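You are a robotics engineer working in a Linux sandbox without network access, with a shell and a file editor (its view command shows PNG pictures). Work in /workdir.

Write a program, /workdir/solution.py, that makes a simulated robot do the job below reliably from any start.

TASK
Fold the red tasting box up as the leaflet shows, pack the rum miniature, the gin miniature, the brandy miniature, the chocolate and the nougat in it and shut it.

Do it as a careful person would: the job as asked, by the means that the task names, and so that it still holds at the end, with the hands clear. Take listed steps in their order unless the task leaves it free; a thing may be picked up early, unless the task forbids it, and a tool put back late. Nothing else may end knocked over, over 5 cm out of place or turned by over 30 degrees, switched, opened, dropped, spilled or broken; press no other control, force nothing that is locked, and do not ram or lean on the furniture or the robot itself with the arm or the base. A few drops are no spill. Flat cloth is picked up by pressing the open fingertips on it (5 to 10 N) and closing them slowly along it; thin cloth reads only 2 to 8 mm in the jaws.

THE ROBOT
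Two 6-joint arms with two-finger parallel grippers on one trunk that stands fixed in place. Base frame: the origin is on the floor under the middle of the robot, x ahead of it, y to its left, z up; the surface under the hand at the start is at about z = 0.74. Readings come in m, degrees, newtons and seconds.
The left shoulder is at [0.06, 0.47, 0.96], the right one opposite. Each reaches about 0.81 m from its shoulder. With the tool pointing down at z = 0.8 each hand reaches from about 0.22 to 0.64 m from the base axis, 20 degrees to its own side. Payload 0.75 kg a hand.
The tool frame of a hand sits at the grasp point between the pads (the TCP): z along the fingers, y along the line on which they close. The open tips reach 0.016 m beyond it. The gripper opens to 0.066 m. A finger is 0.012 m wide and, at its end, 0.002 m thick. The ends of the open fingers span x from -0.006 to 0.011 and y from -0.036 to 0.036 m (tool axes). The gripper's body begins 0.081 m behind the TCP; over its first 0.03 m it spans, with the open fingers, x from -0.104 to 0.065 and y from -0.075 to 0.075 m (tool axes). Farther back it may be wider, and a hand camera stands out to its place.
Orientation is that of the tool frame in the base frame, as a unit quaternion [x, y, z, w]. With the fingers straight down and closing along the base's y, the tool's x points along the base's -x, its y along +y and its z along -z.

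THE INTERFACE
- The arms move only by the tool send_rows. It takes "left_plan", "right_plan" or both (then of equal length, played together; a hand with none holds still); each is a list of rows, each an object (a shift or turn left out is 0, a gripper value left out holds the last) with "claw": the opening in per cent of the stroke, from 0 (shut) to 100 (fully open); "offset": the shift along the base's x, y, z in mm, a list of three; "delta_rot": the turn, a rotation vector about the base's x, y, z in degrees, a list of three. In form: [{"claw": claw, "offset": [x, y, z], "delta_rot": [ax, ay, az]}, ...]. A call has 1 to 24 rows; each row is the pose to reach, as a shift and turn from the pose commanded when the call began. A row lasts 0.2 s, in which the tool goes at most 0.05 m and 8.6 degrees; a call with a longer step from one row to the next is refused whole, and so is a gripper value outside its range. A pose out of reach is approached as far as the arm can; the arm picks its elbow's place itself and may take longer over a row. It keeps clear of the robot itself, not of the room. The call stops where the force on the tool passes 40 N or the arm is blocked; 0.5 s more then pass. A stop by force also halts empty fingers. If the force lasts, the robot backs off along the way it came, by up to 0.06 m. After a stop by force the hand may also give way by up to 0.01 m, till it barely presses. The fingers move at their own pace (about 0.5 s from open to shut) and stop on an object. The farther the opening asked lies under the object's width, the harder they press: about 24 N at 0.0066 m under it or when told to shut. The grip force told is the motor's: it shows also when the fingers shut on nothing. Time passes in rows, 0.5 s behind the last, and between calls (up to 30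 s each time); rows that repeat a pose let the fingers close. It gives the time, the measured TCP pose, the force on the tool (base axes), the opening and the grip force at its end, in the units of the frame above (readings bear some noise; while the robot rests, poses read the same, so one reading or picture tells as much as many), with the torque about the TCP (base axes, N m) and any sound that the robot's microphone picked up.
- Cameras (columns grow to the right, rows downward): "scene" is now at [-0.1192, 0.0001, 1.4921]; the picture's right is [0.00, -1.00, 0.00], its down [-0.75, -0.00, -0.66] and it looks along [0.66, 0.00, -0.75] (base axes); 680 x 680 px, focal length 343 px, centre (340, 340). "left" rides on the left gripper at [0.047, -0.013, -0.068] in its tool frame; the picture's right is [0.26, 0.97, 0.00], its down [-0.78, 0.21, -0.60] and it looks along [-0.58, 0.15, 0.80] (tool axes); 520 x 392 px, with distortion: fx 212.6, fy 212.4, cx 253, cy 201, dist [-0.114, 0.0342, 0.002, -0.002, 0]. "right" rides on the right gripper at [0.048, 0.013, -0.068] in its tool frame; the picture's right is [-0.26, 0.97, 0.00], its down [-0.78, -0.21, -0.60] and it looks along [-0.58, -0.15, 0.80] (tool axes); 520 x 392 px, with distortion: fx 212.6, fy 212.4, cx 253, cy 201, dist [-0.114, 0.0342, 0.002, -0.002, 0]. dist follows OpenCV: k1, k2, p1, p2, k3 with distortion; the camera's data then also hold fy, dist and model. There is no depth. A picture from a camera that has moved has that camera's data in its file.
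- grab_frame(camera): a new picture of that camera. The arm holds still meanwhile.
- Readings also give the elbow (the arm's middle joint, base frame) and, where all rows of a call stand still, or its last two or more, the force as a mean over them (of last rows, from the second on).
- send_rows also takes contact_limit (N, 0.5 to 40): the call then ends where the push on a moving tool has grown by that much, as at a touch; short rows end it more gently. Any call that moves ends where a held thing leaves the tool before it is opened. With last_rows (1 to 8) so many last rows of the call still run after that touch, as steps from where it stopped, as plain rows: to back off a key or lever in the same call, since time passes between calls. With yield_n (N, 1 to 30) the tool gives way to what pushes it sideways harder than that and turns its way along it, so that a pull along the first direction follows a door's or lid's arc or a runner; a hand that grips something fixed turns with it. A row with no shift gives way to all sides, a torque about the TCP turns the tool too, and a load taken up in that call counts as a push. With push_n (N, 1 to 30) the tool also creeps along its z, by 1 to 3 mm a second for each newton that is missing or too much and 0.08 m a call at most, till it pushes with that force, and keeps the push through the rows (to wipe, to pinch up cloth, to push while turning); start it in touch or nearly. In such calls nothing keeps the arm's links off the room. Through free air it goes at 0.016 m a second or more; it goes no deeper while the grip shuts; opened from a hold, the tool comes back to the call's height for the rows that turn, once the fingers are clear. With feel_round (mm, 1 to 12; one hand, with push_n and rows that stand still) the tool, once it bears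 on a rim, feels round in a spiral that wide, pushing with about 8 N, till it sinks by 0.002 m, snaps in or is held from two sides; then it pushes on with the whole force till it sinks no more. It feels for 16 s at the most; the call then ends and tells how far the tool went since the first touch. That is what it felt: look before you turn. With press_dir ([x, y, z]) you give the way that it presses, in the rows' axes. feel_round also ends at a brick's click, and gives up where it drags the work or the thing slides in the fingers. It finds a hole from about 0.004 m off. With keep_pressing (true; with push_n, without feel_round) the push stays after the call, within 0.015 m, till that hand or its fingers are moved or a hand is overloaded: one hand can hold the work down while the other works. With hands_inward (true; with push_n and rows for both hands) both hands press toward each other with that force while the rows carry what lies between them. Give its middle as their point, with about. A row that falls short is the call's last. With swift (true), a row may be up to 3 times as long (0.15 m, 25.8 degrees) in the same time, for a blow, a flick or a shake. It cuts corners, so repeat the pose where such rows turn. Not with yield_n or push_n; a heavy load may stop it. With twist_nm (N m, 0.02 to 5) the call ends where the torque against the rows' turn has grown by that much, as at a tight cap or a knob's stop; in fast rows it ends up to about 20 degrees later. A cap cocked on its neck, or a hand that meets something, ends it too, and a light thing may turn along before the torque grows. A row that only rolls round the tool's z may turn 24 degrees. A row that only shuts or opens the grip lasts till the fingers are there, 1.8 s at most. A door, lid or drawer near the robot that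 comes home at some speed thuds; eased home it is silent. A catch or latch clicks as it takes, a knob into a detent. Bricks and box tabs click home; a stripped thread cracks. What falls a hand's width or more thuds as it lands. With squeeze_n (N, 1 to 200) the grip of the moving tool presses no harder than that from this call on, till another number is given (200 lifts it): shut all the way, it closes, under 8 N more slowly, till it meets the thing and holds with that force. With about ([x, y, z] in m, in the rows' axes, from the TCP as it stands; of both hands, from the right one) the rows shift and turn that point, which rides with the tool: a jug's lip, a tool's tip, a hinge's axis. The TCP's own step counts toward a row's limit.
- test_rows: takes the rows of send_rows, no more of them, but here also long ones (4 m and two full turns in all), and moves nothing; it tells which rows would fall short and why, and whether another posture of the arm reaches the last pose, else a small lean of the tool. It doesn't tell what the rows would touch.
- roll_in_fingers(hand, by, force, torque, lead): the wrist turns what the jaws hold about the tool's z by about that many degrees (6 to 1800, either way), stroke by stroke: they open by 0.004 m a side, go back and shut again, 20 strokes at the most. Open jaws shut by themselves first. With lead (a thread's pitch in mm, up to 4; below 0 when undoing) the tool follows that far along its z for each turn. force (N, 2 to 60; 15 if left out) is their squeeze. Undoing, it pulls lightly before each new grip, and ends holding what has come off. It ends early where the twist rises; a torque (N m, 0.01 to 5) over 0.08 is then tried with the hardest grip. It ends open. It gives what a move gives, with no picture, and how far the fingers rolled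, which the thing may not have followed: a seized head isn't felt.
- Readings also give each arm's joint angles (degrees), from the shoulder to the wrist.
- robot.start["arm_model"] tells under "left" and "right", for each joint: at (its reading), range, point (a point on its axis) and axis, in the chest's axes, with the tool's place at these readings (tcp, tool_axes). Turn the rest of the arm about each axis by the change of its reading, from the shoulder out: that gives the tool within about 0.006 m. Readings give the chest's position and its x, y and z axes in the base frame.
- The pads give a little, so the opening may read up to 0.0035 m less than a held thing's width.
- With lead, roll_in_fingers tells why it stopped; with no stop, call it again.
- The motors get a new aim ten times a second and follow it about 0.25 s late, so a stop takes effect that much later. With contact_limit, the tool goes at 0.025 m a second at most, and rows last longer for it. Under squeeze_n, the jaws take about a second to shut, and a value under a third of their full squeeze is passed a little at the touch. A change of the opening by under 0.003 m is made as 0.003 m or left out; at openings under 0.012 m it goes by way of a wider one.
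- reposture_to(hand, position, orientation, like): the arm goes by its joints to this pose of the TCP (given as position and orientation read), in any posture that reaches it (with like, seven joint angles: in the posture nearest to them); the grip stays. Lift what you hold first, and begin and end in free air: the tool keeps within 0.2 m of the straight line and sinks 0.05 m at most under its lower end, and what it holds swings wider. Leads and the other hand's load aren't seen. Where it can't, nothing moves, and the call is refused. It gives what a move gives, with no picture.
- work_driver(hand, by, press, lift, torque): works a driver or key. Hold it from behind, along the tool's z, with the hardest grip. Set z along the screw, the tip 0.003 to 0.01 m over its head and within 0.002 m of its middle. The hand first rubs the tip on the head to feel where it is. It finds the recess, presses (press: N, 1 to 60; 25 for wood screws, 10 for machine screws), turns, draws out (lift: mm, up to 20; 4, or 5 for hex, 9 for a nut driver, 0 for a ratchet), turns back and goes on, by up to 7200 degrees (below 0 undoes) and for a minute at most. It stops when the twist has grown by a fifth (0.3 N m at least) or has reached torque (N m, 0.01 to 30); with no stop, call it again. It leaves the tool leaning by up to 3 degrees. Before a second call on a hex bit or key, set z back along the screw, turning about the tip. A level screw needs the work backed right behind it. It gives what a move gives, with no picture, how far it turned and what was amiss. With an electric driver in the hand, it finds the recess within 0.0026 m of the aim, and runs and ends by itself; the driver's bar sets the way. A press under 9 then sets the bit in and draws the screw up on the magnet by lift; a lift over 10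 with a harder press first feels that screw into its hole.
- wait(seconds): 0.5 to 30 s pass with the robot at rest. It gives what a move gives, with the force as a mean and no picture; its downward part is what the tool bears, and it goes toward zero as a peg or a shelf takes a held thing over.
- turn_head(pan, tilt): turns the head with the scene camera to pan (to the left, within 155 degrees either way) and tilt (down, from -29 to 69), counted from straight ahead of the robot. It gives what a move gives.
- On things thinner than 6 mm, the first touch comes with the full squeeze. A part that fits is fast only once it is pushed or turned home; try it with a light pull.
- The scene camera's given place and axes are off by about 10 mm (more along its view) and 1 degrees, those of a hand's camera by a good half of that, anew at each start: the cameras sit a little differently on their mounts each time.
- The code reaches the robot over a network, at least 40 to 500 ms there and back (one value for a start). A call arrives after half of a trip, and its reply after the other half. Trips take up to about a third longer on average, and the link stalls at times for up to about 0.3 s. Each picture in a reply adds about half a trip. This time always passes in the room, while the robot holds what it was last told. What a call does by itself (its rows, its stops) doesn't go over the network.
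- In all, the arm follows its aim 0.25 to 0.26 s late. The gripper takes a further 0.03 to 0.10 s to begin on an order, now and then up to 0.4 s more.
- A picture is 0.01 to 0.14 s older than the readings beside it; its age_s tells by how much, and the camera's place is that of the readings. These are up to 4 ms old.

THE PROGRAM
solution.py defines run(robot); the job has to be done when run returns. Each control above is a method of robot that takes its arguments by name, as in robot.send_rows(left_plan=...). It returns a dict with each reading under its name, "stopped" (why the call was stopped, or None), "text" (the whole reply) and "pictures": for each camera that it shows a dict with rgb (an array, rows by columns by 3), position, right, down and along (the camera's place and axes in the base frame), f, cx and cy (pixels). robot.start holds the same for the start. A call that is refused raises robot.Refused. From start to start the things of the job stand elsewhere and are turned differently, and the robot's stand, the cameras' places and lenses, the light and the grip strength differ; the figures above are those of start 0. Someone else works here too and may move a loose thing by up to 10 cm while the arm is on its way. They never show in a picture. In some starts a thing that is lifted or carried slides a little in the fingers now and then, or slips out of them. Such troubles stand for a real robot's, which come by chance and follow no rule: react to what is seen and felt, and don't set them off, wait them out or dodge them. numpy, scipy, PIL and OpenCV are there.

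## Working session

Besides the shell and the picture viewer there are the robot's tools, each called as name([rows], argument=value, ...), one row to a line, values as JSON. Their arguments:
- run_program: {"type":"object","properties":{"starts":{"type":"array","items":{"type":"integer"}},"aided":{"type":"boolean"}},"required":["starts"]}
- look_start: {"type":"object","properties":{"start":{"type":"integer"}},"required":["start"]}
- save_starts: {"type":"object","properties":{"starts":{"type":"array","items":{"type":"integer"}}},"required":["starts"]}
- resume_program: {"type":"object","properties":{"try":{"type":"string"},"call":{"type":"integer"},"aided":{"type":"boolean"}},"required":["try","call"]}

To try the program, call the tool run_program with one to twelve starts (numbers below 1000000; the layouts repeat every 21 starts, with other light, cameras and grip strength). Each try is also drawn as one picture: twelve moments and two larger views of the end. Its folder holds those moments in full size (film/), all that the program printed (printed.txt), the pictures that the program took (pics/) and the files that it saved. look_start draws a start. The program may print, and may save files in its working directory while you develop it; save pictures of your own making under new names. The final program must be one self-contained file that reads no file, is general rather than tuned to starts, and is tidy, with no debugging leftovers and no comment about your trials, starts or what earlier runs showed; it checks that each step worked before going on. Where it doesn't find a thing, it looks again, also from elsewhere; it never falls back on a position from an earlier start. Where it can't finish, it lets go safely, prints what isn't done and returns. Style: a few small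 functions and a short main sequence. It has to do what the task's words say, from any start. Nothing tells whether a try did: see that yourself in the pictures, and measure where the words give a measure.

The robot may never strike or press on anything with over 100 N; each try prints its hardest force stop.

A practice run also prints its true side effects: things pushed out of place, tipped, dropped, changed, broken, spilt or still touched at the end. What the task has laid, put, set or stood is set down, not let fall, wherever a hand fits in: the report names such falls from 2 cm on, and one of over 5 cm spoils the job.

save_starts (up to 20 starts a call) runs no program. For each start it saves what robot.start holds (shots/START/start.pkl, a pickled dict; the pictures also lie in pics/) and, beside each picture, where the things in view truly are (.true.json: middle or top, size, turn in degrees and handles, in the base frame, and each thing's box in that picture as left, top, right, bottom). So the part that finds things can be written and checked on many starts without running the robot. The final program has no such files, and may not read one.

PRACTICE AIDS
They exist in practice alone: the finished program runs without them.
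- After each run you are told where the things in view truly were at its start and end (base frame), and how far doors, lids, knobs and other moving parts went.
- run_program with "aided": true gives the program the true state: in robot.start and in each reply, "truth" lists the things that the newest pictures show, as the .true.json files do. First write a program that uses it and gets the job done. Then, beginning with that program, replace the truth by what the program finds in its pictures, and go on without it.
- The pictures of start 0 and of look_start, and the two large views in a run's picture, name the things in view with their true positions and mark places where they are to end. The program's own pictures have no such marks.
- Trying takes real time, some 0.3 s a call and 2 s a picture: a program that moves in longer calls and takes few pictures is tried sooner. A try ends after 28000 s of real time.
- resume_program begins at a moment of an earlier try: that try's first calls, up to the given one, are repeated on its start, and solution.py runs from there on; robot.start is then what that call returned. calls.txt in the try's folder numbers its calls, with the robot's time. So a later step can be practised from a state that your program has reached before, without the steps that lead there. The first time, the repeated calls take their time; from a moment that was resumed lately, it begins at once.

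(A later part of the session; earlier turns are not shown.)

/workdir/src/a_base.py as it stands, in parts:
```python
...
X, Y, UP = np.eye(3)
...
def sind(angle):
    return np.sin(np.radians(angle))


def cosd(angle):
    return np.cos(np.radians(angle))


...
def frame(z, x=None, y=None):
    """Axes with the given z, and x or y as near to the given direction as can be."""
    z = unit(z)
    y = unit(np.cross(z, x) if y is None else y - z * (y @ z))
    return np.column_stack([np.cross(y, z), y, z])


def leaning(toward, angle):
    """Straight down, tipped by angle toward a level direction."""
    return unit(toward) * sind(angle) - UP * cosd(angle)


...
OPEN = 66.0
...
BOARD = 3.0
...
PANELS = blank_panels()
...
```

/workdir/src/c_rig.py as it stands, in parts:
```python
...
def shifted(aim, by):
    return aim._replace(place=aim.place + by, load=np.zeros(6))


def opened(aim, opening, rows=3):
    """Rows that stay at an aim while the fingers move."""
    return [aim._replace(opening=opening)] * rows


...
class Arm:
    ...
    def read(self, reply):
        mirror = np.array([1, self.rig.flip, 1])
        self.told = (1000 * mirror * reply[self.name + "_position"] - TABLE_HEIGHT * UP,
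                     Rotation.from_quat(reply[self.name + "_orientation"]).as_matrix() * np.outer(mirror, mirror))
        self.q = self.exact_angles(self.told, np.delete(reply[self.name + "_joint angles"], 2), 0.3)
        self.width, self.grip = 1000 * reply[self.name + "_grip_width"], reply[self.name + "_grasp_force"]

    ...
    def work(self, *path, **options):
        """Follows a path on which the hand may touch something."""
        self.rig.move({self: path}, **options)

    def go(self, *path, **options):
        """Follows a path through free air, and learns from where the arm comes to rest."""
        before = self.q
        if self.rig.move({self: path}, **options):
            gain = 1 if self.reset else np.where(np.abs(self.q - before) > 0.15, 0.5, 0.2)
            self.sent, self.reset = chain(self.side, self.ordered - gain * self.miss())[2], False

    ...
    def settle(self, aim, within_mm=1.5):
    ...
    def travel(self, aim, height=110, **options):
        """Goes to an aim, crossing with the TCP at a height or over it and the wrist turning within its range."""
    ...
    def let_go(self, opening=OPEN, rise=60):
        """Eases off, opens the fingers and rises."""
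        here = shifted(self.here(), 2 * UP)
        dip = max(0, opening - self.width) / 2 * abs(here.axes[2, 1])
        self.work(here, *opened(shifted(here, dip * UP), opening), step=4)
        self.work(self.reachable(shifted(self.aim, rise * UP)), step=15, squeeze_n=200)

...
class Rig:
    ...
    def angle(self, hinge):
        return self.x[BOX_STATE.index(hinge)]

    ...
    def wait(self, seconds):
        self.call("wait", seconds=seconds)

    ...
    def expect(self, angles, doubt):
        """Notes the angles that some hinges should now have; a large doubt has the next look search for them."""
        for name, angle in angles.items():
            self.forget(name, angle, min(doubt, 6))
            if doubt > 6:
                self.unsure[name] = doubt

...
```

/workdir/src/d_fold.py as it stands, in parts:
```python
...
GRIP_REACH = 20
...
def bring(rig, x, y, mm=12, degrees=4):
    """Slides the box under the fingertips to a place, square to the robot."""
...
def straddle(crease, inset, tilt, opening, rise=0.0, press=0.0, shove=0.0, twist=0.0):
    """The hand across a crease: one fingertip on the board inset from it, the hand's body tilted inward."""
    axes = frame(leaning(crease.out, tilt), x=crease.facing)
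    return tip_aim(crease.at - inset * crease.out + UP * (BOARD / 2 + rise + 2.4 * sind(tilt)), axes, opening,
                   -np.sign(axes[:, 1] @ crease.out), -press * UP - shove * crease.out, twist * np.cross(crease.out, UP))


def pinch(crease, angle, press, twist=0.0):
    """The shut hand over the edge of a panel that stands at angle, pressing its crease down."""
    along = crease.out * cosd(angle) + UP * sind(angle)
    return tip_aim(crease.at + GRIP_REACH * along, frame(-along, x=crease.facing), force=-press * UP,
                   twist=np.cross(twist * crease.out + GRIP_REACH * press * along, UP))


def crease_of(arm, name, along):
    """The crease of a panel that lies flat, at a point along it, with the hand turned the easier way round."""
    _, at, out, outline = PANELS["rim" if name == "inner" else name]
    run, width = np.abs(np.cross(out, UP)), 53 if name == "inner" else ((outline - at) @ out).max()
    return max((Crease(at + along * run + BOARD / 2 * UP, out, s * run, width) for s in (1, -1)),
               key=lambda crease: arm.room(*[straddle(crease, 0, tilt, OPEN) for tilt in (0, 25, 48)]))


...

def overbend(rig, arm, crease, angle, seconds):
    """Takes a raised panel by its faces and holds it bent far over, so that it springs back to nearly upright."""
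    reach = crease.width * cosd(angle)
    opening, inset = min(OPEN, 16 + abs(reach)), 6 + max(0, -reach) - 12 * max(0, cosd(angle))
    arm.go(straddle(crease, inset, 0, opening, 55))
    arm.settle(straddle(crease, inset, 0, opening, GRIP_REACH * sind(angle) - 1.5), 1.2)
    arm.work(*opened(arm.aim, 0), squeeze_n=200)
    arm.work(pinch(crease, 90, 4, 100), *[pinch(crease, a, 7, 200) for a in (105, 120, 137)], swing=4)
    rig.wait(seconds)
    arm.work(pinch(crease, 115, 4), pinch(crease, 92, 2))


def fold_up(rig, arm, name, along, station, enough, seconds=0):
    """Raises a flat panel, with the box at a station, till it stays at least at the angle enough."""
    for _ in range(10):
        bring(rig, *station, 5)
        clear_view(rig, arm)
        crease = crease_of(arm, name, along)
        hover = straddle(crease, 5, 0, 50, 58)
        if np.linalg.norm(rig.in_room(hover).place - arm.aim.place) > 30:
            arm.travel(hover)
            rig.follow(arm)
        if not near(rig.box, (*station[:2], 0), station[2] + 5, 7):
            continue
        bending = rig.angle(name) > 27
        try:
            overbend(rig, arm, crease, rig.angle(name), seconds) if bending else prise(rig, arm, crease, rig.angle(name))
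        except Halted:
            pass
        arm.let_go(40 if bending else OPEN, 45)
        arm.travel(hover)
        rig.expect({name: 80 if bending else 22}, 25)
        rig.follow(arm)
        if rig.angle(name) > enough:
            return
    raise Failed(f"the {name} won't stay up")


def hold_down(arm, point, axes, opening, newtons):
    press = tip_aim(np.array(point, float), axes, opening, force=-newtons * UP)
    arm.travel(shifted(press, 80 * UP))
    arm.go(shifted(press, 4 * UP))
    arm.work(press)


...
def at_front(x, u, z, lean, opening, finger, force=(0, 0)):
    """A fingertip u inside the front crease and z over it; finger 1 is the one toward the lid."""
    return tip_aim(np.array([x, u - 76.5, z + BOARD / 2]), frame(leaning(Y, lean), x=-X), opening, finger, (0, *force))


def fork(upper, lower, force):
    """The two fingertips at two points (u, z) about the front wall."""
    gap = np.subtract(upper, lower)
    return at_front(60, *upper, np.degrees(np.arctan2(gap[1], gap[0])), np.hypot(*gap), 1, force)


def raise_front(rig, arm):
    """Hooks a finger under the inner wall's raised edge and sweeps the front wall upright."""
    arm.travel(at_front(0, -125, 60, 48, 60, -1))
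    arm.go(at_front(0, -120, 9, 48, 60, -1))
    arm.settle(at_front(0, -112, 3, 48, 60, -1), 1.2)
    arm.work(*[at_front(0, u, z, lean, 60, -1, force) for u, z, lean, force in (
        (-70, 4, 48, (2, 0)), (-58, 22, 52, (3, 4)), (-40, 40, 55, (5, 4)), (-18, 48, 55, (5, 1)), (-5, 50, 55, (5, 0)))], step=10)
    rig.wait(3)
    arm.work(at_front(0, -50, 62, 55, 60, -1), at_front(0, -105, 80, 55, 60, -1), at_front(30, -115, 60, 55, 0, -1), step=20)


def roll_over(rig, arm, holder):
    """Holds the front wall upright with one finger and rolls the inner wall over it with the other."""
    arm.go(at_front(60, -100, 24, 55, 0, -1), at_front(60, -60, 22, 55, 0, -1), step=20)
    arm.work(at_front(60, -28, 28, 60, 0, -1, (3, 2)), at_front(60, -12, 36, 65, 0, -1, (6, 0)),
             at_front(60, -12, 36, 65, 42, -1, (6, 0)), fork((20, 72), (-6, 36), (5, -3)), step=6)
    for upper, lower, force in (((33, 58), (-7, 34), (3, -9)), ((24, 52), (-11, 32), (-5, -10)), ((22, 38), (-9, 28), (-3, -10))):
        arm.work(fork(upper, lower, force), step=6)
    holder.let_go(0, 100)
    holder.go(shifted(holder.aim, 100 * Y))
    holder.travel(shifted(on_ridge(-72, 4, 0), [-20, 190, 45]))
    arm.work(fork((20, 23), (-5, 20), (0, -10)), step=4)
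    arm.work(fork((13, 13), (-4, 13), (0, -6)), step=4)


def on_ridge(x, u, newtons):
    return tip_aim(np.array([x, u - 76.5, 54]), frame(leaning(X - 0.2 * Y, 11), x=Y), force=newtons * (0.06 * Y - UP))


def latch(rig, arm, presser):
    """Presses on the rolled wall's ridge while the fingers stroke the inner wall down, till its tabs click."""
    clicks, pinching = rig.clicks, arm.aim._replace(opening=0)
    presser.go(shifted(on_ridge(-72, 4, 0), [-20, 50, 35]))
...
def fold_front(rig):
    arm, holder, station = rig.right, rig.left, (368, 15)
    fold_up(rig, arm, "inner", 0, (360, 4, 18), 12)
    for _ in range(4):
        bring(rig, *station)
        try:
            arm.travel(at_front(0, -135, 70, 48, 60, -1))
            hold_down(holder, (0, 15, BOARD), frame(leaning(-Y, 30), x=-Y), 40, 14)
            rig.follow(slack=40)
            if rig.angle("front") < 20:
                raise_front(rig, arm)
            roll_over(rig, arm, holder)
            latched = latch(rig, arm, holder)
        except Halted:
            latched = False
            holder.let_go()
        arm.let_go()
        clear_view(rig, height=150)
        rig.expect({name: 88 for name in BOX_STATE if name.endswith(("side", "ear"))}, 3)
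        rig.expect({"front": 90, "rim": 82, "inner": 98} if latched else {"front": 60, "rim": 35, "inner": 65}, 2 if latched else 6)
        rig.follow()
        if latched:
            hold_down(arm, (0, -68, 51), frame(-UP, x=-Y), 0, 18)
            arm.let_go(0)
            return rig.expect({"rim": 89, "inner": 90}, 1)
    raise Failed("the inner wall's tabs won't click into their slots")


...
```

```bash
cd /workdir && ./t4 075_start4 291 450
```

```text
296 prise R[-1 -149 28] e[-1 1 0] F[0 1 2] w61.9 g0 | ns82 nfe88 fs82 ffe89 | 371 1 0 
298 prise R[-1 -153 1] e[-1 -3 0] F[-3 -4 30] w56.4 g11 | ns82 nfe88 fs82 ffe89 | 371 -3 -1 
299 prise R[-1 -151 9] e[-1 0 -1] F[-4 -8 25] w55.4 g13 | ri10 in10 ns82 nfe88 fs82 ffe89 | 371 -3 -1 
300 prise R[-1 -151 15] e[-1 -3 -2] F[-4 -9 23] w50.3 g11 | ri17 in18 ns82 nfe88 fs82 ffe89 | 372 -3 -1 
301 prise R[-1 -148 20] e[-1 -5 -2] F[-6 -11 24] w47.9 g10 | ri14 in35 ns82 nfe88 fs82 ffe89 | 372 -3 -1 
302 wait<prise R[-1 -148 20] e[-1 -5 -2] F[-6 -11 25] w47.9 g12 | ri12 in39 ns82 nfe88 fs82 ffe89 | 372 -3 -1 
315 rf R[-1 -177 33] e[-1 -1 0] F[-3 -4 2] w60.2 g0 | ri3 in17 ns82 nfe87 fs82 ffe88 | 376 6 -1 
318 rf R[3 -63 82] e[3 1 6] F[-3 -5 5] w59.8 g0 | fr86 ri7 in19 ns82 nfe89 fs82 ffe89 | 376 6 -1 
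319 wait<rf L[1 16 8] e[3 -1 4] F[-6 8 23] w39.8 g0 R[4 -62 82] e[4 2 6] F[-1 -4 4] w59.8 g0 | fr87 ri7 in19 ns82 nfe89 fs82 ffe89 | 376 6 -1 
320 rf R[29 -193 62] e[-1 -1 1] F[-4 -1 3] | fr47 ri6 in19 ns82 nfe88 fs82 ffe89 | 377 6 -1 
321 ro R[60 -137 24] e[0 0 0] F[-3 -1 2] | fr47 ri6 in19 ns82 nfe88 fs82 ffe89 | 377 6 -1 
322 ro R[60 -72 54] e[0 -2 -2] F[-2 -4 -2] w44.9 g0 | fr93 ri14 in29 ns82 nfe109 fs82 ffe110 | 377 6 -1 
323 ro R[60 -63 46] e[0 0 -2] F[-6 -8 11] w45.6 g1 | fr100 ri34 in38 ns73 nfe132 fs76 ffe145 | 377 6 -1 
324 ro R[60 -64 47] e[0 6 3] F[3 7 12] w41.8 g5 | fr97 ri37 in39 ns73 nfe130 fs74 ffe128 | 377 5 -1 
325 ro R[60 -61 50] e[0 8 15] F[-9 -6 24] w33.7 g3 | fr98 ri41 in38 ns76 nfe134 fs77 ffe132 | 377 5 -1 
328 ro L[2 116 109] e[2 0 0] F[3 -3 -1] | fr97 ri45 in36 nfe136 fs78 ffe134 | 377 6 -1 
331 ro R[64 -56 51] e[3 12 28] F[-9 -10 30] w26.2 g3 | fr96 ri50 in34 ns80 fs80 ffe137 | 380 8 -1 
332 ro R[65 -55 53] e[4 16 38] F[-10 -10 31] w17.7 g2 | fr97 ri52 in30 ns79 fs79 ffe141 | 381 9 -1 
333 latch L[-93 -23 89] e[-1 -1 0] F[-2 5 0] | fr97 ri53 in29 ns80 nfe140 fs79 ffe141 | 381 9 -1 
336 latch R[65 -54 53] e[5 17 38] F[-8 -8 32] w17.3 g9 | fr97 ri56 in25 ns80 nfe143 fs80 ffe143 | 381 9 -1 
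338 latch R[65 -54 53] e[5 17 38] F[-9 -8 33] w17.3 g3 | fr97 ri57 in25 ns80 nfe143 fs80 ffe143 | 381 9 -1 
339 latch L[-71 -70 52] e[1 2 -2] F[-2 1 32] | fr97 ri61 in20 ns80 nfe144 fs80 ffe144 | 381 9 0 
340 wait<latch L[-71 -70 52] e[1 2 -2] F[-2 2 33] R[66 -54 52] e[5 17 38] F[-5 -5 32] w17.0 g3 | fr97 ri63 in18 ns80 nfe145 fs80 ffe145 | 381 9 0 
341 latch R[66 -52 53] e[5 19 45] F[0 1 4] w18.0 g1 | fr96 ri59 in23 ns80 nfe141 fs80 ffe141 | 381 11 0 !! STOP r4
368 ro R[59 -137 23] e[-1 0 0] F[-4 -3 3] | ri23 in13 nfe87 ffe88 | 384 -49 10 
369 ro R[57 -66 55] e[-3 4 -1] F[-1 -1 -2] w44.5 g0 | fr12 ri38 in20 fs80 ffe88 | 384 -49 10 
370 ro R[52 -63 35] e[-8 1 -13] F[-4 -2 1] w47.6 g0 | fr16 ri35 in20 fs80 ffe88 | 384 -49 10 
371 ro R[59 -82 27] e[-1 -11 -17] F[-1 1 0] w39.8 g0 | fr16 ri35 in20 fs80 ffe88 | 384 -49 10 
372 ro R[56 -79 18] e[-4 -9 -16] F[-4 -4 2] w33.0 g0 | fr16 ri35 in20 fs80 ffe88 | 384 -49 10 
375 ro L[20 142 111] e[1 -2 2] F[3 -3 -2] | fr16 ri35 in20 nfe87 fs80 ffe88 | 385 -50 10 
378 ro R[55 -74 8] e[-4 -5 -15] F[-4 -5 1] w24.5 g0 | fr16 ri35 in20 nfe87 fs80 ffe89 | 386 -49 11 
379 ro R[59 -75 6] e[-1 -3 -9] F[-4 -4 2] w16.3 g0 | fr16 ri35 in20 nfe87 fs80 ffe88 | 388 -49 11 
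380 latch L[-94 -22 88] e[-2 1 -1] F[-1 7 -1] | fr16 ri35 in20 ns80 nfe87 fs80 ffe88 | 388 -49 11 
383 latch R[58 -75 6] e[-2 -3 -9] F[-4 -5 2] | fr16 ri35 in20 ns80 nfe87 fs80 ffe88 | 389 -49 11 
389 latch R[58 -74 6] e[-2 -2 -8] F[-4 -3 1] | fr16 ri35 in20 ns80 nfe87 fs80 ffe88 | 389 -49 11 
390 latch L[-78 -53 4] e[-5 18 -50] F[-2 8 7] | fr16 ri35 in20 ns56 nfe87 fs80 ffe88 | 384 -50 10 
391 wait<latch L[-78 -53 4] e[-5 18 -50] F[-2 6 6] R[58 -73 6] e[-2 -1 -9] F[-2 -2 0] w0.0 g6 | fr16 ri35 in20 ns56 nfe87 fs80 ffe88 | 384 -50 10 
392 latch R[59 -73 3] e[-1 -1 -6] F[-1 0 12] | fr16 ri35 in20 ns56 nfe87 fs80 ffe88 | 384 -50 10 
393 latch R[58 -74 6] e[-1 -2 -9] F[4 1 -2] w13.9 g0 | fr16 ri35 in20 ns56 nfe87 fs80 ffe80 | 384 -49 11 
394 latch R[58 -74 8] e[-2 -2 -7] F[1 0 -2] | fr16 ri35 in20 ns56 nfe87 fs80 ffe80 | 384 -49 11 
395 latch L[-78 -52 4] e[-5 19 -50] F[-1 4 11] | fr16 ri35 in20 ns56 nfe87 fs80 ffe80 | 383 -50 10 
396 wait<latch L[-78 -53 4] e[-6 18 -50] F[0 3 12] R[59 -73 10] e[-1 0 -5] F[2 1 -2] w0.0 g4 | fr16 ri35 in20 ns56 nfe87 fs80 ffe80 | 383 -50 10 
397 latch R[59 -73 3] e[-1 -1 -6] F[0 -1 13] | fr16 ri35 in20 ns56 nfe87 fs80 ffe80 | 383 -50 10 
398 latch R[58 -74 6] e[-1 -2 -9] F[2 2 -3] w14.6 g0 | fr16 ri35 in20 ns56 nfe87 fs80 ffe79 | 383 -49 11 
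399 latch R[59 -73 8] e[-1 -1 -7] F[1 1 -2] | fr16 ri35 in20 ns56 nfe87 fs80 ffe79 | 383 -49 11 
400 latch L[-79 -53 4] e[-6 18 -50] F[-1 5 13] | fr16 ri35 in20 ns57 nfe87 fs80 ffe79 | 382 -50 11 
401 wait<latch L[-78 -53 4] e[-6 18 -50] F[-1 3 13] R[59 -72 10] e[-1 0 -5] F[1 2 -2] w0.0 g12 | fr16 ri35 in20 ns57 nfe87 fs80 ffe79 | 382 -50 11 
402 latch R[58 -73 3] e[-1 -1 -6] F[1 0 14] | fr16 ri35 in20 ns57 nfe87 fs80 ffe79 | 382 -50 11 
403 latch R[59 -73 6] e[-1 -1 -9] F[0 0 -2] w14.6 g0 | fr17 ri35 in20 ns56 nfe87 fs80 ffe78 | 382 -49 11 
404 latch R[61 -72 7] e[1 1 -8] F[4 4 -3] w30.6 g0 | fr17 ri35 in20 ns56 nfe87 fs80 ffe74 | 382 -49 11 
405 latch L[-91 -23 85] e[1 0 -4] F[3 -9 0] | fr17 ri35 in20 ns66 nfe87 fs80 ffe74 | 381 -49 11 
424 ro R[59 -138 23] e[-1 -1 0] F[-4 -2 2] | fr18 ri35 in20 ns66 fs79 ffe72 | 374 12 1 
425 ro R[60 -69 55] e[0 0 -1] F[1 -3 -1] w45.2 g0 | fr78 ri44 in22 ns67 fs79 ffe86 | 377 14 2 
426 ro R[59 -59 47] e[-1 5 -1] F[-1 -2 9] w45.9 g2 | fr90 ri52 in31 ns77 fs81 ffe102 | 377 14 2 
427 ro R[59 -71 39] e[-1 -1 -4] F[4 4 8] w41.1 g3 | fr71 ri75 in38 ns90 fs89 ffe88 | 377 14 2 
428 ro R[60 -70 41] e[0 0 7] F[-11 -10 22] w34.0 g5 | fr72 ri70 in47 ns92 fs90 ffe93 | 377 14 2 
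431 ro L[5 114 110] e[1 -1 1] F[4 -3 -3] | fr75 ri70 in46 nfe103 fs91 ffe96 | 378 14 2 
434 ro R[62 -62 40] e[2 7 17] F[-9 -8 26] w29.6 g13 | fr84 ri32 in90 ns92 nfe103 fs86 ffe91 | 380 16 2 
435 ro R[62 -59 39] e[2 12 25] F[-8 -7 24] w26.5 g27 | fr90 ri13 in112 ns92 nfe103 fs84 ffe90 | 380 16 2 
436 latch L[-93 -21 87] e[-1 2 -2] F[-3 6 0] | fr91 ri14 in113 ns92 nfe102 fs84 ffe91 | 380 16 2 
438 latch R[62 -61 37] e[2 11 22] F[-5 -6 24] w22.8 g10 | fr91 ri33 in103 ns92 nfe99 fs85 ffe92 | 380 16 2 
442 latch R[59 -70 11] e[-1 2 -4] F[-2 -1 4] w8.8 g4 | fr90 ri65 in115 ns88 nfe90 fs88 ffe90 | 380 16 1 
443 latch L[-72 -71 53] e[0 1 -1] F[-2 1 31] | fr90 ri81 in99 ns89 nfe90 fs89 ffe90 | 380 15 1 !! heard: click, click
444 wait<latch L[-72 -71 52] e[0 1 -2] F[-5 6 28] R[59 -71 9] e[-1 1 -6] F[2 1 2] w9.2 g4 | fr90 ri87 in94 ns89 nfe90 fs89 ffe90 | 380 15 1 
445 latch R[60 -71 4] e[0 1 -5] F[0 0 11] w9.5 g7 | fr90 ri91 in90 ns89 nfe90 fs89 ffe90 | 380 15 1 
446 latch R[58 -75 5] e[-1 -3 -10] F[2 2 -2] w29.9 g0 | fr90 ri92 in87 ns89 nfe90 fs89 ffe90 | 380 15 1 
447 latch L[-91 -25 89] e[1 -2 0] F[3 -7 -1] | fr89 ri92 in87 ns89 nfe90 fs89 ffe90 | 380 16 1 
```

```bash
cd /workdir && ./t4 075_start6 329 480 | grep -vE "wait<|^[0-9]+ ro L" | head -70; ls runs | tail -30 | tr '\n' ' '; python3 -c "import mujoco" ; python3 -c "import numba"; nproc; which gcc g++ cc
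```

```text
334 prise R[-1 -149 26] e[-1 1 -2] F[1 0 2] w61.7 g0 | ns82 nfe88 fs84 ffe88 | 371 9 -1 
336 prise R[-2 -151 1] e[-2 -1 0] F[-5 -5 28] w57.1 g11 | ns82 nfe88 fs84 ffe88 | 371 7 -1 
337 prise R[-2 -150 10] e[-2 2 -1] F[-4 -7 23] w56.3 g11 | ri10 in10 ns82 nfe88 fs84 ffe88 | 371 7 -1 
338 prise R[-2 -149 15] e[-2 0 -2] F[-3 -8 22] w50.8 g11 | ri15 in20 ns82 nfe88 fs84 ffe88 | 371 7 -1 
339 prise R[-1 -146 20] e[-1 -3 -2] F[-5 -9 23] w47.3 g12 | ri11 in38 ns82 nfe88 fs84 ffe88 | 371 7 -1 
353 rf R[0 -178 32] e[0 -2 -1] F[-3 -2 3] w60.7 g0 | ri1 in19 ns82 nfe88 fs84 ffe88 | 374 13 -1 
356 rf R[5 -64 82] e[5 0 5] F[-3 -6 4] w60.5 g0 | fr86 ri5 in20 ns82 nfe89 fs84 ffe89 | 375 12 -1 
358 rf R[29 -190 60] e[-1 1 -1] F[-3 -1 2] | fr47 ri4 in20 ns82 nfe88 fs84 ffe88 | 375 12 -1 
359 ro R[60 -136 25] e[0 0 1] F[-4 -2 2] | fr47 ri4 in20 ns82 nfe88 fs84 ffe88 | 375 12 -1 
360 ro R[60 -71 53] e[0 -2 -2] F[-1 -6 -1] w44.7 g0 | fr92 ri14 in33 ns82 nfe107 fs83 ffe113 | 375 12 -1 
361 ro R[60 -65 44] e[0 -2 -3] F[-7 -11 12] w44.9 g0 | fr96 ri40 in42 ns81 nfe137 fs79 ffe124 | 375 12 -1 
362 ro R[60 -65 45] e[0 5 1] F[3 6 11] w42.4 g5 | fr94 ri42 in43 ns80 nfe120 fs80 ffe123 | 375 12 -1 
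363 ro R[60 -63 48] e[0 6 13] F[-10 -9 23] w33.6 g1 | fr93 ri46 in44 ns83 nfe121 fs83 ffe124 | 375 12 -1 
369 ro R[65 -58 49] e[5 10 26] F[-10 -12 30] w29.4 g9 | fr92 ri55 in39 ns86 nfe122 fs86 ffe125 | 380 16 -1 
370 ro R[66 -57 50] e[5 14 36] F[2 2 3] w30.4 g5 | fr91 ri56 in40 ns85 nfe108 fs85 ffe101 | 380 17 0 !! STOP r3
397 ro R[62 -138 25] e[2 -2 1] F[-4 -1 3] | fr1 ri20 in16 nfe88 ffe88 | 389 -47 7 
398 ro R[54 -65 54] e[-6 4 -2] F[-1 -2 -1] w43.0 g0 | fr13 ri37 in28 fs83 ffe88 | 389 -47 7 
399 ro R[50 -63 35] e[-10 0 -13] F[-4 -3 1] w46.2 g0 | fr19 ri30 in23 fs83 ffe88 | 389 -47 7 
400 ro R[56 -82 26] e[-4 -12 -17] F[1 1 0] w40.1 g0 | fr19 ri30 in23 fs83 ffe88 | 389 -47 7 
401 ro R[54 -79 16] e[-6 -9 -18] F[-5 -4 2] w32.5 g0 | fr19 ri30 in23 fs83 ffe88 | 389 -47 7 
407 ro R[53 -75 6] e[-6 -6 -17] F[-5 -5 1] w24.8 g0 | fr19 ri30 in23 nfe88 fs83 ffe88 | 389 -47 7 
408 ro R[57 -75 5] e[-3 -3 -10] F[-5 -6 2] w16.8 g0 | fr19 ri30 in23 nfe88 fs83 ffe88 | 391 -47 7 
409 latch L[-95 -21 86] e[-3 2 -3] F[-2 7 1] | fr19 ri30 in23 ns82 nfe88 fs82 ffe88 | 391 -47 7 
415 latch R[57 -73 5] e[-2 -1 -9] F[-1 -2 2] | fr19 ri30 in23 ns82 nfe88 fs82 ffe88 | 391 -46 7 
421 latch R[57 -73 5] e[-3 -1 -10] F[-1 -1 1] | fr19 ri30 in23 ns82 nfe88 fs82 ffe88 | 391 -46 7 
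422 latch L[-78 -53 4] e[-6 19 -50] F[0 -3 3] | fr19 ri30 in23 ns56 nfe88 fs82 ffe88 | 389 -47 7 
424 latch R[57 -74 3] e[-3 -2 -6] F[0 -2 12] | fr19 ri30 in23 ns56 nfe88 fs82 ffe88 | 389 -47 7 
425 latch R[57 -75 6] e[-3 -2 -9] F[1 0 -2] w14.3 g0 | fr19 ri30 in23 ns55 nfe88 fs82 ffe83 | 389 -45 7 
426 latch R[58 -73 9] e[-2 -1 -6] F[5 4 -3] | fr19 ri30 in23 ns55 nfe88 fs82 ffe83 | 389 -45 7 
427 latch L[-80 -50 4] e[-7 21 -50] F[-3 7 9] | fr19 ri30 in23 ns57 nfe88 fs82 ffe83 | 387 -45 7 
429 latch R[57 -74 3] e[-3 -1 -6] F[-4 -4 13] | fr19 ri30 in23 ns56 nfe88 fs82 ffe83 | 387 -45 7 
430 latch R[57 -76 5] e[-3 -4 -10] F[1 1 -2] w14.1 g0 | fr19 ri30 in23 ns56 nfe88 fs82 ffe80 | 387 -44 7 
431 latch R[57 -74 7] e[-3 -2 -7] F[-1 -3 -2] | fr19 ri30 in23 ns56 nfe88 fs82 ffe80 | 387 -44 7 
432 latch L[-78 -53 4] e[-6 18 -50] F[0 3 10] | fr19 ri30 in23 ns58 nfe88 fs82 ffe80 | 386 -45 7 
434 latch R[58 -73 3] e[-2 -1 -6] F[-1 -2 12] | fr19 ri30 in23 ns58 nfe88 fs82 ffe80 | 386 -45 7 
435 latch R[57 -76 6] e[-3 -4 -9] F[2 2 -2] w13.9 g0 | fr19 ri30 in23 ns58 nfe88 fs82 ffe78 | 386 -43 8 
436 latch R[56 -75 6] e[-4 -3 -8] F[3 3 -2] w29.8 g0 | fr19 ri30 in23 ns58 nfe88 fs82 ffe74 | 386 -43 8 
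437 latch L[-88 -25 91] e[4 -3 2] F[4 -7 -1] | fr19 ri30 in23 ns66 nfe88 fs82 ffe74 | 385 -43 7 
456 ro R[60 -138 22] e[0 -2 -2] F[-4 -2 2] | fr20 ri30 in22 ns66 nfe88 fs82 ffe74 | 369 19 0 
457 ro R[58 -68 55] e[-2 2 -1] F[0 -2 0] w44.7 g0 | fr80 ri38 in27 ns67 nfe93 fs80 ffe87 | 374 21 2 
458 ro R[57 -60 48] e[-3 4 0] F[-2 -3 9] w45.8 g2 | fr88 ri46 in37 ns76 nfe114 fs81 ffe97 | 374 21 2 
459 ro R[57 -64 46] e[-3 6 2] F[3 7 10] w42.2 g5 | fr81 ri53 in43 ns80 nfe109 fs82 ffe88 | 374 21 2 
460 ro R[58 -69 42] e[-2 0 7] F[-10 -9 21] w33.8 g3 | fr72 ri67 in51 ns92 nfe102 fs90 ffe90 | 374 21 2 
466 ro R[59 -61 39] e[-2 7 16] F[-8 -8 23] w30.0 g10 | fr85 ri39 in85 ns92 nfe102 fs85 ffe89 | 375 21 2 
467 ro R[59 -59 37] e[-2 12 22] F[-8 -7 22] w27.3 g20 | fr90 ri28 in100 ns92 nfe102 fs85 ffe91 | 375 21 2 
468 latch L[-93 -21 89] e[-1 1 0] F[-1 6 0] | fr91 ri30 in101 ns92 nfe101 fs85 ffe93 | 375 21 2 
470 latch R[59 -70 15] e[-1 2 0] F[1 0 7] w8.8 g8 | fr90 ri64 in115 ns88 nfe90 fs88 ffe90 | 376 21 1 
474 latch R[59 -70 15] e[-1 2 0] F[0 -1 5] w9.2 g3 | fr90 ri64 in115 ns88 nfe90 fs88 ffe90 | 376 21 1 
475 latch L[-73 -71 53] e[-1 2 -1] F[-2 1 31] | fr90 ri82 in98 ns89 nfe90 fs89 ffe90 | 376 21 1 !! heard: click, click
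477 latch R[59 -71 5] e[-1 1 -4] F[0 -1 9] w9.7 g7 | fr90 ri91 in89 ns89 nfe90 fs89 ffe90 | 376 20 1 
478 latch R[57 -74 7] e[-3 -2 -7] F[4 5 -2] w30.2 g0 | fr89 ri92 in87 ns89 nfe90 fs89 ffe90 | 376 21 1 
479 latch L[-90 -23 88] e[2 -1 -1] F[3 -6 -2] | fr89 ri92 in87 ns89 nfe90 fs89 ffe90 | 376 21 1 
056_start8 057_start8 058_start8 059_start8 060_start8 061_start8 062_start8 063_start8 064_start8 065_start8 066_start8 067_start0 067_start10 067_start3 068_start0 068_start10 068_start3 068_start8 069_start8 070_start8 071_start8 072_start10 073_start3 074_start3 075_start0 075_start11 075_start13 075_start4 075_start6 075_start9 2Traceback (most recent call last):
  File "<string>", line 1, in <module>
    import numba
ModuleNotFoundError: No module named 'numba'
which: no gcc in (/usr/local/sbin:/usr/local/bin:/usr/sbin:/usr/bin:/sbin:/bin)
which: no g++ in (/usr/local/sbin:/usr/local/bin:/usr/sbin:/usr/bin:/sbin:/bin)
which: no cc in (/usr/local/sbin:/usr/local/bin:/usr/sbin:/usr/bin:/sbin:/bin)
```

```bash
cd /workdir && FIT=1 ./tr 075_start4 342 368 | cut -c1-230; python3 -c "import mujoco; print(mujoco.__version__)"
```

```text
342 let_go L[-69 -77 74] e[1 -6 12] F[0 -1 -2] w66.0 g0 | fr95 ri57 in24 ns80 nfe134 nbe87 fs80 ffe134 fbe88 | 382 12 0 
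343 let_go L[-68 -76 120] e[2 -5 -1] F[0 0 -2] w66.0 g0 | fr95 ri57 in24 ns80 nfe133 nbe87 fs80 ffe132 fbe88 | 382 12 0 !! left hand out of reach, approached as far as the arm can: row 5 (row 5: the a
344 let_go R[70 -47 68] e[4 4 10] F[1 0 -3] w65.6 g0 | fr67 ri38 in21 ns80 nfe88 nbe87 fs80 ffe89 fbe88 | 379 70 5 
345 let_go R[70 -47 128] e[4 4 10] F[1 1 -2] w65.6 g0 | fr55 ri36 in20 ns80 nfe88 nbe87 fs80 ffe89 fbe88 | 379 71 5 
346 travel<step_aside L[-50 402 275] e[7 -7 32] F[0 -1 -3] w66.0 g0 | fr55 ri36 in20 ns80 nfe88 nbe87 fs80 ffe89 fbe88 | 379 71 5 
347 travel<step_aside R[-32 -427 259] e[7 4 15] F[2 2 0] w65.6 g0 | in20 ns80 nbe87 fs80 fbe88 | 379 71 5 
348 FIT s 429/433 box [378.9 74.3 5.] err [-0.1 3.3 0.] fr52 ri41 in68/20 ns88/80 nfe88 nbe88/87 fs82 ffe88 fbe89/88
349 travel<bring L[0 256 66] e[-1 1 -2] F[0 0 2] w0.0 g23 | ns80 nbe87 fs80 fbe88 | 379 71 5 
350 FIT s 420/426 box [378.9 74.5 5.] err [-0.1 3.5 0.] fr51 ri42 in68 ns88/80 nfe88 nbe88/87 fs81/80 ffe88 fbe89/88
351 bring L[0 255 5] e[0 0 2] F[-4 8 24] w0.0 g23 | ns80 nbe87 fs80 fbe88 | 379 70 5 
352 bring L[7 194 5] e[1 1 2] F[-4 9 13] w0.0 g23 | ns80 nbe87 fs80 fbe88 | 387 19 4 
353 bring L[7 181 69] e[-1 -12 -1] F[-1 0 -3] w0.0 g23 | ns80 nbe87 fs80 fbe88 | 388 10 4 
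354 FIT s 438/442 box [387.9 13.6 3.9] err [-0.1 3.6 -0.1] fr51 ri42 in67 ns89/80 nfe88 nbe88/87 fs81/80 ffe88 fbe89/88
355 travel<bring L[0 243 67] e[-1 -12 -1] F[-3 2 1] w0.0 g23 | ns80 nbe87 fs80 fbe88 | 388 10 4 
356 travel<bring R[-63 4 66] e[-1 -1 -2] F[-5 -7 1] w0.0 g25 | fr54 ri35 in20 ns80 nfe87 nbe87 | 388 10 4 
357 FIT s 342/344 box [387. 13.5 3.7] err [-1. 3.5 -0.3] fr51/54 ri43/35 in67/20 ns89/80 nfe88/87 nbe88/87 fs81 ffe88 fbe89
358 bring L[-3 253 5] e[-3 -2 2] F[2 -2 21] w0.0 g23 R[-64 4 2] e[-3 0 -1] F[7 0 19] w0.0 g25 | fr54 ns80 nfe87 nbe87 | 388 10 4 
359 bring L[-5 255 5] e[-2 -3 2] F[2 -4 12] w0.0 g23 R[-72 7 2] e[13 -6 -1] F[10 2 13] w0.0 g25 | fr54 ns80 nfe87 nbe87 | 383 11 3 
360 bring L[-6 258 66] e[-1 3 -4] F[-2 -1 -4] w0.0 g24 R[-105 22 61] e[-34 15 -7] F[-1 1 -3] w0.0 g25 | fr54 in20 ns80 nfe87 nbe87 | 371 14 1 
361 FIT s 277/278 box [369.5 17.2 0.8] err [-1.5 3.2 -0.2] fr50/54 ri44/35 in66/20 ns89/80 nfe88/87 nbe88/87 fs81 ffe88 fbe89
362 travel R[-35 -178 89] e[-34 13 -5] F[1 -1 3] w60.5 g0 | fr21 ri28 in16 ns80 nfe87 ffe88 | 366 -49 3 
363 travel<hold_down L[-4 87 93] e[0 68 12] F[-3 3 0] w40.5 g0 | fr20 ri29 in16 nfe87 nbe87 ffe88 fbe88 | 366 -49 3 
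364 travel<hold_down L[1 22 80] e[1 7 -3] F[1 -1 2] w40.5 g0 | fr20 ri29 in16 nfe87 nbe87 fs80 ffe88 fbe88 | 366 -49 3 
365 hold_down L[-2 15 8] e[-2 0 1] F[-3 4 3] w40.1 g0 | fr20 ri29 in16 nfe87 nbe87 fs80 ffe88 fbe88 | 366 -49 3 
366 hold_down L[0 13 7] e[0 -2 4] F[-8 12 26] w40.1 g0 | fr19 ri30 in16 nfe87 nbe87 fs80 ffe88 fbe88 | 366 -51 2 
367 FIT s 141/170 box [364.3 -15.8 2.7] err [-1.7 35.2 0.7] fr50/19 ri44/30 in66/16 ns89 nfe88/87 nbe88/87 fs81/80 ffe88 fbe89/88
368 roll_over R[59 -137 23] e[-1 0 0] F[-4 -3 3] w0.0 g25 | ri23 in13 nfe87 nbe87 ffe88 fbe88 | 384 -49 10 
3.10.0
```

```bash
cd /workdir && grep -n "def match_hinge" -A22 src/b_see.py && grep -n "def match_box" -A26 src/b_see.py && cat tr
```

```text
169:def match_hinge(pics, box, name, doubt):
170-    """The angle of a hinge at which the box covers the red in some pictures best."""
171-    index, angles = BOX_STATE.index(name), np.arange(0, 120, 3)
172-    origin, axes = panel_poses(box)[name]
173-    scores = -20 * np.square((angles - box[index]) / doubt)
174-    for pic in pics:
175-        plan = Plan(pic, (origin + axes @ PANELS[name].crease) * (X + Y), 200, 2)
176-        red = plan.red()
177-        scores += [(plan.draw(box_solids(np.r_[box[:index], a, box[index + 1:]])) * red).sum() for a in angles]
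178-    return angles[scores.argmax()]
179-
180-
181-# Logarithms of red over green, blue over green, and green, each taken relative to the table's colour.
182-COLOURS = {"table": (0, 0, -0.15), "red": (0.88, -0.08, -0.75), "amber": (0.6, -0.58, -0.8), "gold": (0.2, -0.6, -0.15),
183-           "blue": (-0.44, 0.32, -0.4), "green": (-0.33, -0.54, -0.6), "black": (0.08, -0.12, -1.25),
184-           "white": (0, -0.03, 0.55), "cream": (0.07, -0.2, 0.25)}
185-
186-
187-def table_colour(pic):
188-    rgb = Plan(pic, 430 * X, 400, 6).rgb[45:90].reshape(-1, 3)
189-    return np.median(rgb[rgb.min(1) > np.maximum(0.72 * rgb.max(1), 70)], axis=0)
190-
191-
160:def match_box(pic, box, slack, yaws):
161-    """The box's state with the place and yaw at which it covers the red best, and the share that red bears out."""
162-    plan = Plan(pic, np.r_[box[:2], 0], 340 + slack, 4)
163-    states = [np.r_[box[:2], box[2] + yaw, box[3:]] for yaw in yaws]
164-    stencils = [plan.draw(box_solids(state)) for state in states]
165-    score, index, shift = plan.match(plan.red(), stencils, slack)
166-    return np.r_[box[:2] + shift, states[index][2:]], score / stencils[index].sum()
167-
168-
169-def match_hinge(pics, box, name, doubt):
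170-    """The angle of a hinge at which the box covers the red in some pictures best."""
171-    index, angles = BOX_STATE.index(name), np.arange(0, 120, 3)
172-    origin, axes = panel_poses(box)[name]
173-    scores = -20 * np.square((angles - box[index]) / doubt)
174-    for pic in pics:
175-        plan = Plan(pic, (origin + axes @ PANELS[name].crease) * (X + Y), 200, 2)
176-        red = plan.red()
177-        scores += [(plan.draw(box_solids(np.r_[box[:index], a, box[index + 1:]])) * red).sum() for a in angles]
178-    return angles[scores.argmax()]
179-
180-
181-# Logarithms of red over green, blue over green, and green, each taken relative to the table's colour.
182-COLOURS = {"table": (0, 0, -0.15), "red": (0.88, -0.08, -0.75), "amber": (0.6, -0.58, -0.8), "gold": (0.2, -0.6, -0.15),
183-           "blue": (-0.44, 0.32, -0.4), "green": (-0.33, -0.54, -0.6), "black": (0.08, -0.12, -1.25),
184-           "white": (0, -0.03, 0.55), "cream": (0.07, -0.2, 0.25)}
185-
186-
#!/bin/sh
# ./tr RUN_startS [from to] compact trace; FIT lines only with FIT=1
f=$(ls -d runs/$1* | head -1)/trace.txt
awk -v a=${2:-0} -v b=${3:-99999} -v fit=${FIT:-0} '(($1+0>=a && $1+0<=b) || /^ENDED/) && (fit || $2!="FIT")' $f | sed -E 's/ \[[ 0-9.e-]*\]$//; s/<(fold_sides|fold_front|crease_wings_and_flap|clear_table|pack|shut|fold_up|fold_ears)//g; s/(go|work)<//; s/ +/ /g; s/\[ /[/g; s/ \]/]/g' | cut -c1-${W:-200}
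```

```bash
cd /workdir && cp -r src old/src_075 && python3 - <<'E'
import re
p='src/d_fold.py'; s=open(p).read()
s=s.replace('''    _, at, out, outline = PANELS["rim" if name == "inner" else name]
    run, width = np.abs(np.cross(out, UP)), 53 if name == "inner" else ((outline - at) @ out).max()
''','''    _, at, out, outline = PANELS[name]
    run, width = np.abs(np.cross(out, UP)), ((outline - at) @ out).max()
''')
s=s.replace('''def overbend(rig, arm, crease, angle, seconds):
    """Takes a raised panel by its faces and holds it bent far over, so that it springs back to nearly upright."""
    reach = crease.width * cosd(angle)
    opening, inset = min(OPEN, 16 + abs(reach)), 6 + max(0, -reach) - 12 * max(0, cosd(angle))
    arm.go(straddle(crease, inset, 0, opening, 55))
    arm.settle(straddle(crease, inset, 0, opening, GRIP_REACH * sind(angle) - 1.5), 1.2)
    arm.work(*opened(arm.aim, 0), squeeze_n=200)
    arm.work(pinch(crease, 90, 4, 100), *[pinch(crease, a, 7, 200) for a in (105, 120, 137)], swing=4)
''','''def astride(arm, crease, angle):
    """Lowers the open fingers on either side of a raised panel."""
    reach = crease.width * cosd(angle)
    opening, inset = min(OPEN, 16 + abs(reach)), 6 + max(0, -reach) - 12 * max(0, cosd(angle))
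    arm.go(straddle(crease, inset, 0, opening, 55))
    arm.settle(straddle(crease, inset, 0, opening, GRIP_REACH * sind(angle) - 1.5), 1.2)


def overbend(rig, arm, crease, angle, seconds, peak):
    """Takes a raised panel by its faces and holds it bent far over, so that it springs back to nearly upright."""
    astride(arm, crease, angle)
    arm.work(*opened(arm.aim, 0), squeeze_n=200)
    arm.work(pinch(crease, 90, 4, 100), *[pinch(crease, a, 7, 200) for a in (105, 120, peak)], swing=4)
''')
s=s.replace("def fold_up(rig, arm, name, along, station, enough, seconds=0):","def fold_up(rig, arm, name, along, station, enough, seconds, peak=137):")
s=s.replace("overbend(rig, arm, crease, rig.angle(name), seconds) if","overbend(rig, arm, crease, rig.angle(name), seconds, peak) if")
s=s.replace("rig.expect({name: 80 if bending else 22}, 25)","rig.expect({name: peak - 57 if bending else 22}, 25)")
a=s.index("def raise_front"); b=s.index("def on_ridge")
s=s[:a]+'''def raise_front(rig, arm):
    """Lifts the front wall by the bent inner wall, far enough for a finger to get under it."""
    flat, start = crease_of(arm, "inner", 0), rig.angle("front")

    def ridge(angle):
        return flat._replace(at=flat.at + 54.5 * ((1 - cosd(angle)) * Y + sind(angle) * UP))

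    arm.travel(straddle(ridge(start), 0, 0, 44, 55), 135)
    astride(arm, ridge(start), start + rig.angle("inner"))
    arm.work(*opened(pinch(ridge(start), 90, 0), 0), step=4, squeeze_n=200)
    arm.work(*[pinch(ridge(a), 100, -7 * cosd(a)) for a in np.linspace(start, 68, 6)], step=6)
    rig.wait(3)
    arm.work(pinch(ridge(38), 95, 0), step=6)
    arm.let_go(30, 45)


def roll_over(rig, arm, holder):
    """Pushes the front wall nearly upright with one finger and rolls the inner wall over the ears with the other."""
    arm.travel(at_front(60, -110, 60, 55, 0, -1), 135)
    arm.go(at_front(60, -90, 14, 55, 0, -1), at_front(60, -65, 14, 55, 0, -1), step=20)
    arm.work(at_front(60, -40, 18, 57, 0, -1, (2, 2)), at_front(60, -26, 28, 60, 0, -1, (3, 2)), at_front(60, -17, 33, 65, 0, -1, (5, 1)),
             at_front(60, -21, 32, 65, 42, -1, (5, 0)), fork((14, 66), (-12, 34), (4, -3)), step=6)
    for upper, lower, force in (((28, 54), (-10, 33), (2, -7)), ((28, 38), (-9, 28), (-2, -7))):
        arm.work(fork(upper, lower, force), step=6)
    holder.let_go(0, 100)
    holder.go(shifted(holder.aim, 100 * Y))
    holder.travel(shifted(on_ridge(-72, 4, 0), [-20, 190, 45]))
    arm.work(fork((28, 20), (-7, 18), (0, -6)), step=4)
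    arm.work(fork((13, 13), (-4, 13), (0, -4)), step=4)


'''+s[b:]
s=s.replace('''    fold_up(rig, arm, "inner", 0, (360, 4, 18), 12)
''','''    fold_up(rig, arm, "inner", 0, (360, 4, 18), 45, 8, 128)
''')
s=s.replace('''            arm.travel(at_front(0, -135, 70, 48, 60, -1))
            hold_down(holder, (0, 15, BOARD), frame(leaning(-Y, 30), x=-Y), 40, 14)
''','''            hold_down(holder, (0, 15, BOARD), frame(leaning(-Y, 30), x=-Y), 40, 17)
''')
s=s.replace("    for _ in range(4):\n        bring(rig, *station)","    for _ in range(1):\n        bring(rig, *station)")
open(p,'w').write(s)
E
./mk 'D.resume=([75],4)' 'D.stop_after=4'
```

```text
(no output)
```

resume_program(try="075_start11", call=278, aided=true)

```text
start 11: the program ran to its end; ended at 796 s after 98 calls; force stops 0; side effects: none; picture: runs/076_start11/film.png
truly, at the start (base frame, m): red tasting box middle [0.367, -0.079, 0.741], turned 10.0 degrees; rum miniature middle [0.306, -0.328, 0.75], turned -7.0 degrees; red tasting box inside top [0.367, -0.078, 0.743], turned 10.0 degrees; gin miniature middle [0.379, -0.48, 0.75], turned -165.0 degrees; brandy miniature middle [0.652, -0.219, 0.75], turned -85.0 degrees; chocolate middle [0.321, 0.316, 0.749], turned -39.0 degrees; nougat middle [0.526, 0.458, 0.749], turned 14.0 degrees; red tasting box lid middle [0.332, 0.114, 0.741], turned to 0.0 degrees (shut 90.0, open 0.0); red tasting box lid flap middle [0.316, 0.203, 0.741], turned to 0.0 degrees (shut 90.0, open 0.0); red tasting box back wall middle [0.349, 0.02, 0.741], turned to -0.0 degrees (shut 90.0, open 0.0); red tasting box right lid wing middle [0.445, 0.137, 0.741], turned to 0.0 degrees (shut 90.0, open 0.0); red tasting box left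 lid wing middle [0.218, 0.096, 0.741], turned to 0.0 degrees (shut 90.0, open 0.0); red tasting box right back ear middle [0.473, 0.042, 0.741], turned to 0.0 degrees (shut 90.0, open 0.0); red tasting box inner wall middle [0.395, -0.232, 0.741], turned to -0.0 degrees (shut 90.0, open 0.0); red tasting box left back ear middle [0.226, -0.003, 0.741], turned to 0.0 degrees (shut 90.0, open 0.0); red tasting box wall top middle [0.39, -0.205, 0.741], turned to -0.0 degrees (shut 90.0, open 0.0)
truly, at the end (base frame, m): red tasting box middle [0.372, 0.007, 0.742], turned -1.0 degrees; rum miniature middle [0.454, -0.428, 0.75], turned -1.0 degrees; red tasting box inside top [0.372, 0.009, 0.743], turned -1.0 degrees; gin miniature middle [0.379, -0.48, 0.75], turned -165.0 degrees; brandy miniature middle [0.534, -0.43, 0.75], turned -1.0 degrees; chocolate middle [0.326, 0.419, 0.749], turned -91.0 degrees; nougat middle [0.526, 0.458, 0.749], turned 14.0 degrees; red tasting box lid flap middle [0.376, 0.294, 0.742], turned to 0.1 degrees (shut 90.0, open 0.0); red tasting box lid middle [0.375, 0.203, 0.742], turned to -0.0 degrees (shut 90.0, open 0.0); red tasting box left lid wing middle [0.26, 0.208, 0.742], turned to 0.1 degrees (shut 90.0, open 0.0); red tasting box right lid wing middle [0.49, 0.205, 0.742], turned to 0.1 degrees (shut 90.0, open 0.0); red tasting box wall top middle [0.37, -0.099, 0.783], turned to 39.2 degrees (shut 90.0, open 0.0); red tasting box inner wall middle [0.371, -0.075, 0.791], turned to 76.3 degrees (shut 90.0, open 0.0); red tasting box back wall middle [0.374, 0.108, 0.742], turned to -0.0 degrees (shut 90.0, open 0.0); red tasting box front wall middle [0.371, -0.084, 0.761], turned to 52.8 degrees (shut 90.0, open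 0.0); red tasting box right back ear middle [0.45, 0.08, 0.768], turned to 88.2 degrees (shut 90.0, open 0.0)
truly, parts that move: red tasting box lid turns from 90 (shut) to 0 (open) degrees: 0 at the start, 0 to 0.4 on the way, -0 at the end; red tasting box lid flap turns from 90 (shut) to 0 (open) degrees: 0 at the start, 0 to 0.1 on the way, 0.1 at the end; red tasting box back wall turns from 90 (shut) to 0 (open) degrees: -0 at the start, -2.3 to 0.1 on the way, -0 at the end; red tasting box right lid wing turns from 90 (shut) to 0 (open) degrees: 0 at the start, 0 to 0.1 on the way, 0.1 at the end; red tasting box left lid wing turns from 90 (shut) to 0 (open) degrees: 0 at the start, 0 to 0.1 on the way, 0.1 at the end; red tasting box right back ear turns from 90 (shut) to 0 (open) degrees: 0 at the start, -8 to 152.3 on the way, 88.2 at the end; red tasting box inner wall turns from 90 (shut) to 0 (open) degrees: -0 at the start, -0 to 133.6 on the way, 76.3 at the end; red tasting box left back ear turns from 90 (shut) to 0 (open) degrees: 0 at the start, -4 to 150.3 on the way, 87.1 at the end
FAILED roll the front wall over 376 the inner wall's tabs won't click into their slots
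4@278 fr53 ri39 in76 nbe87 real 685s (moves 213 pics 5)
```

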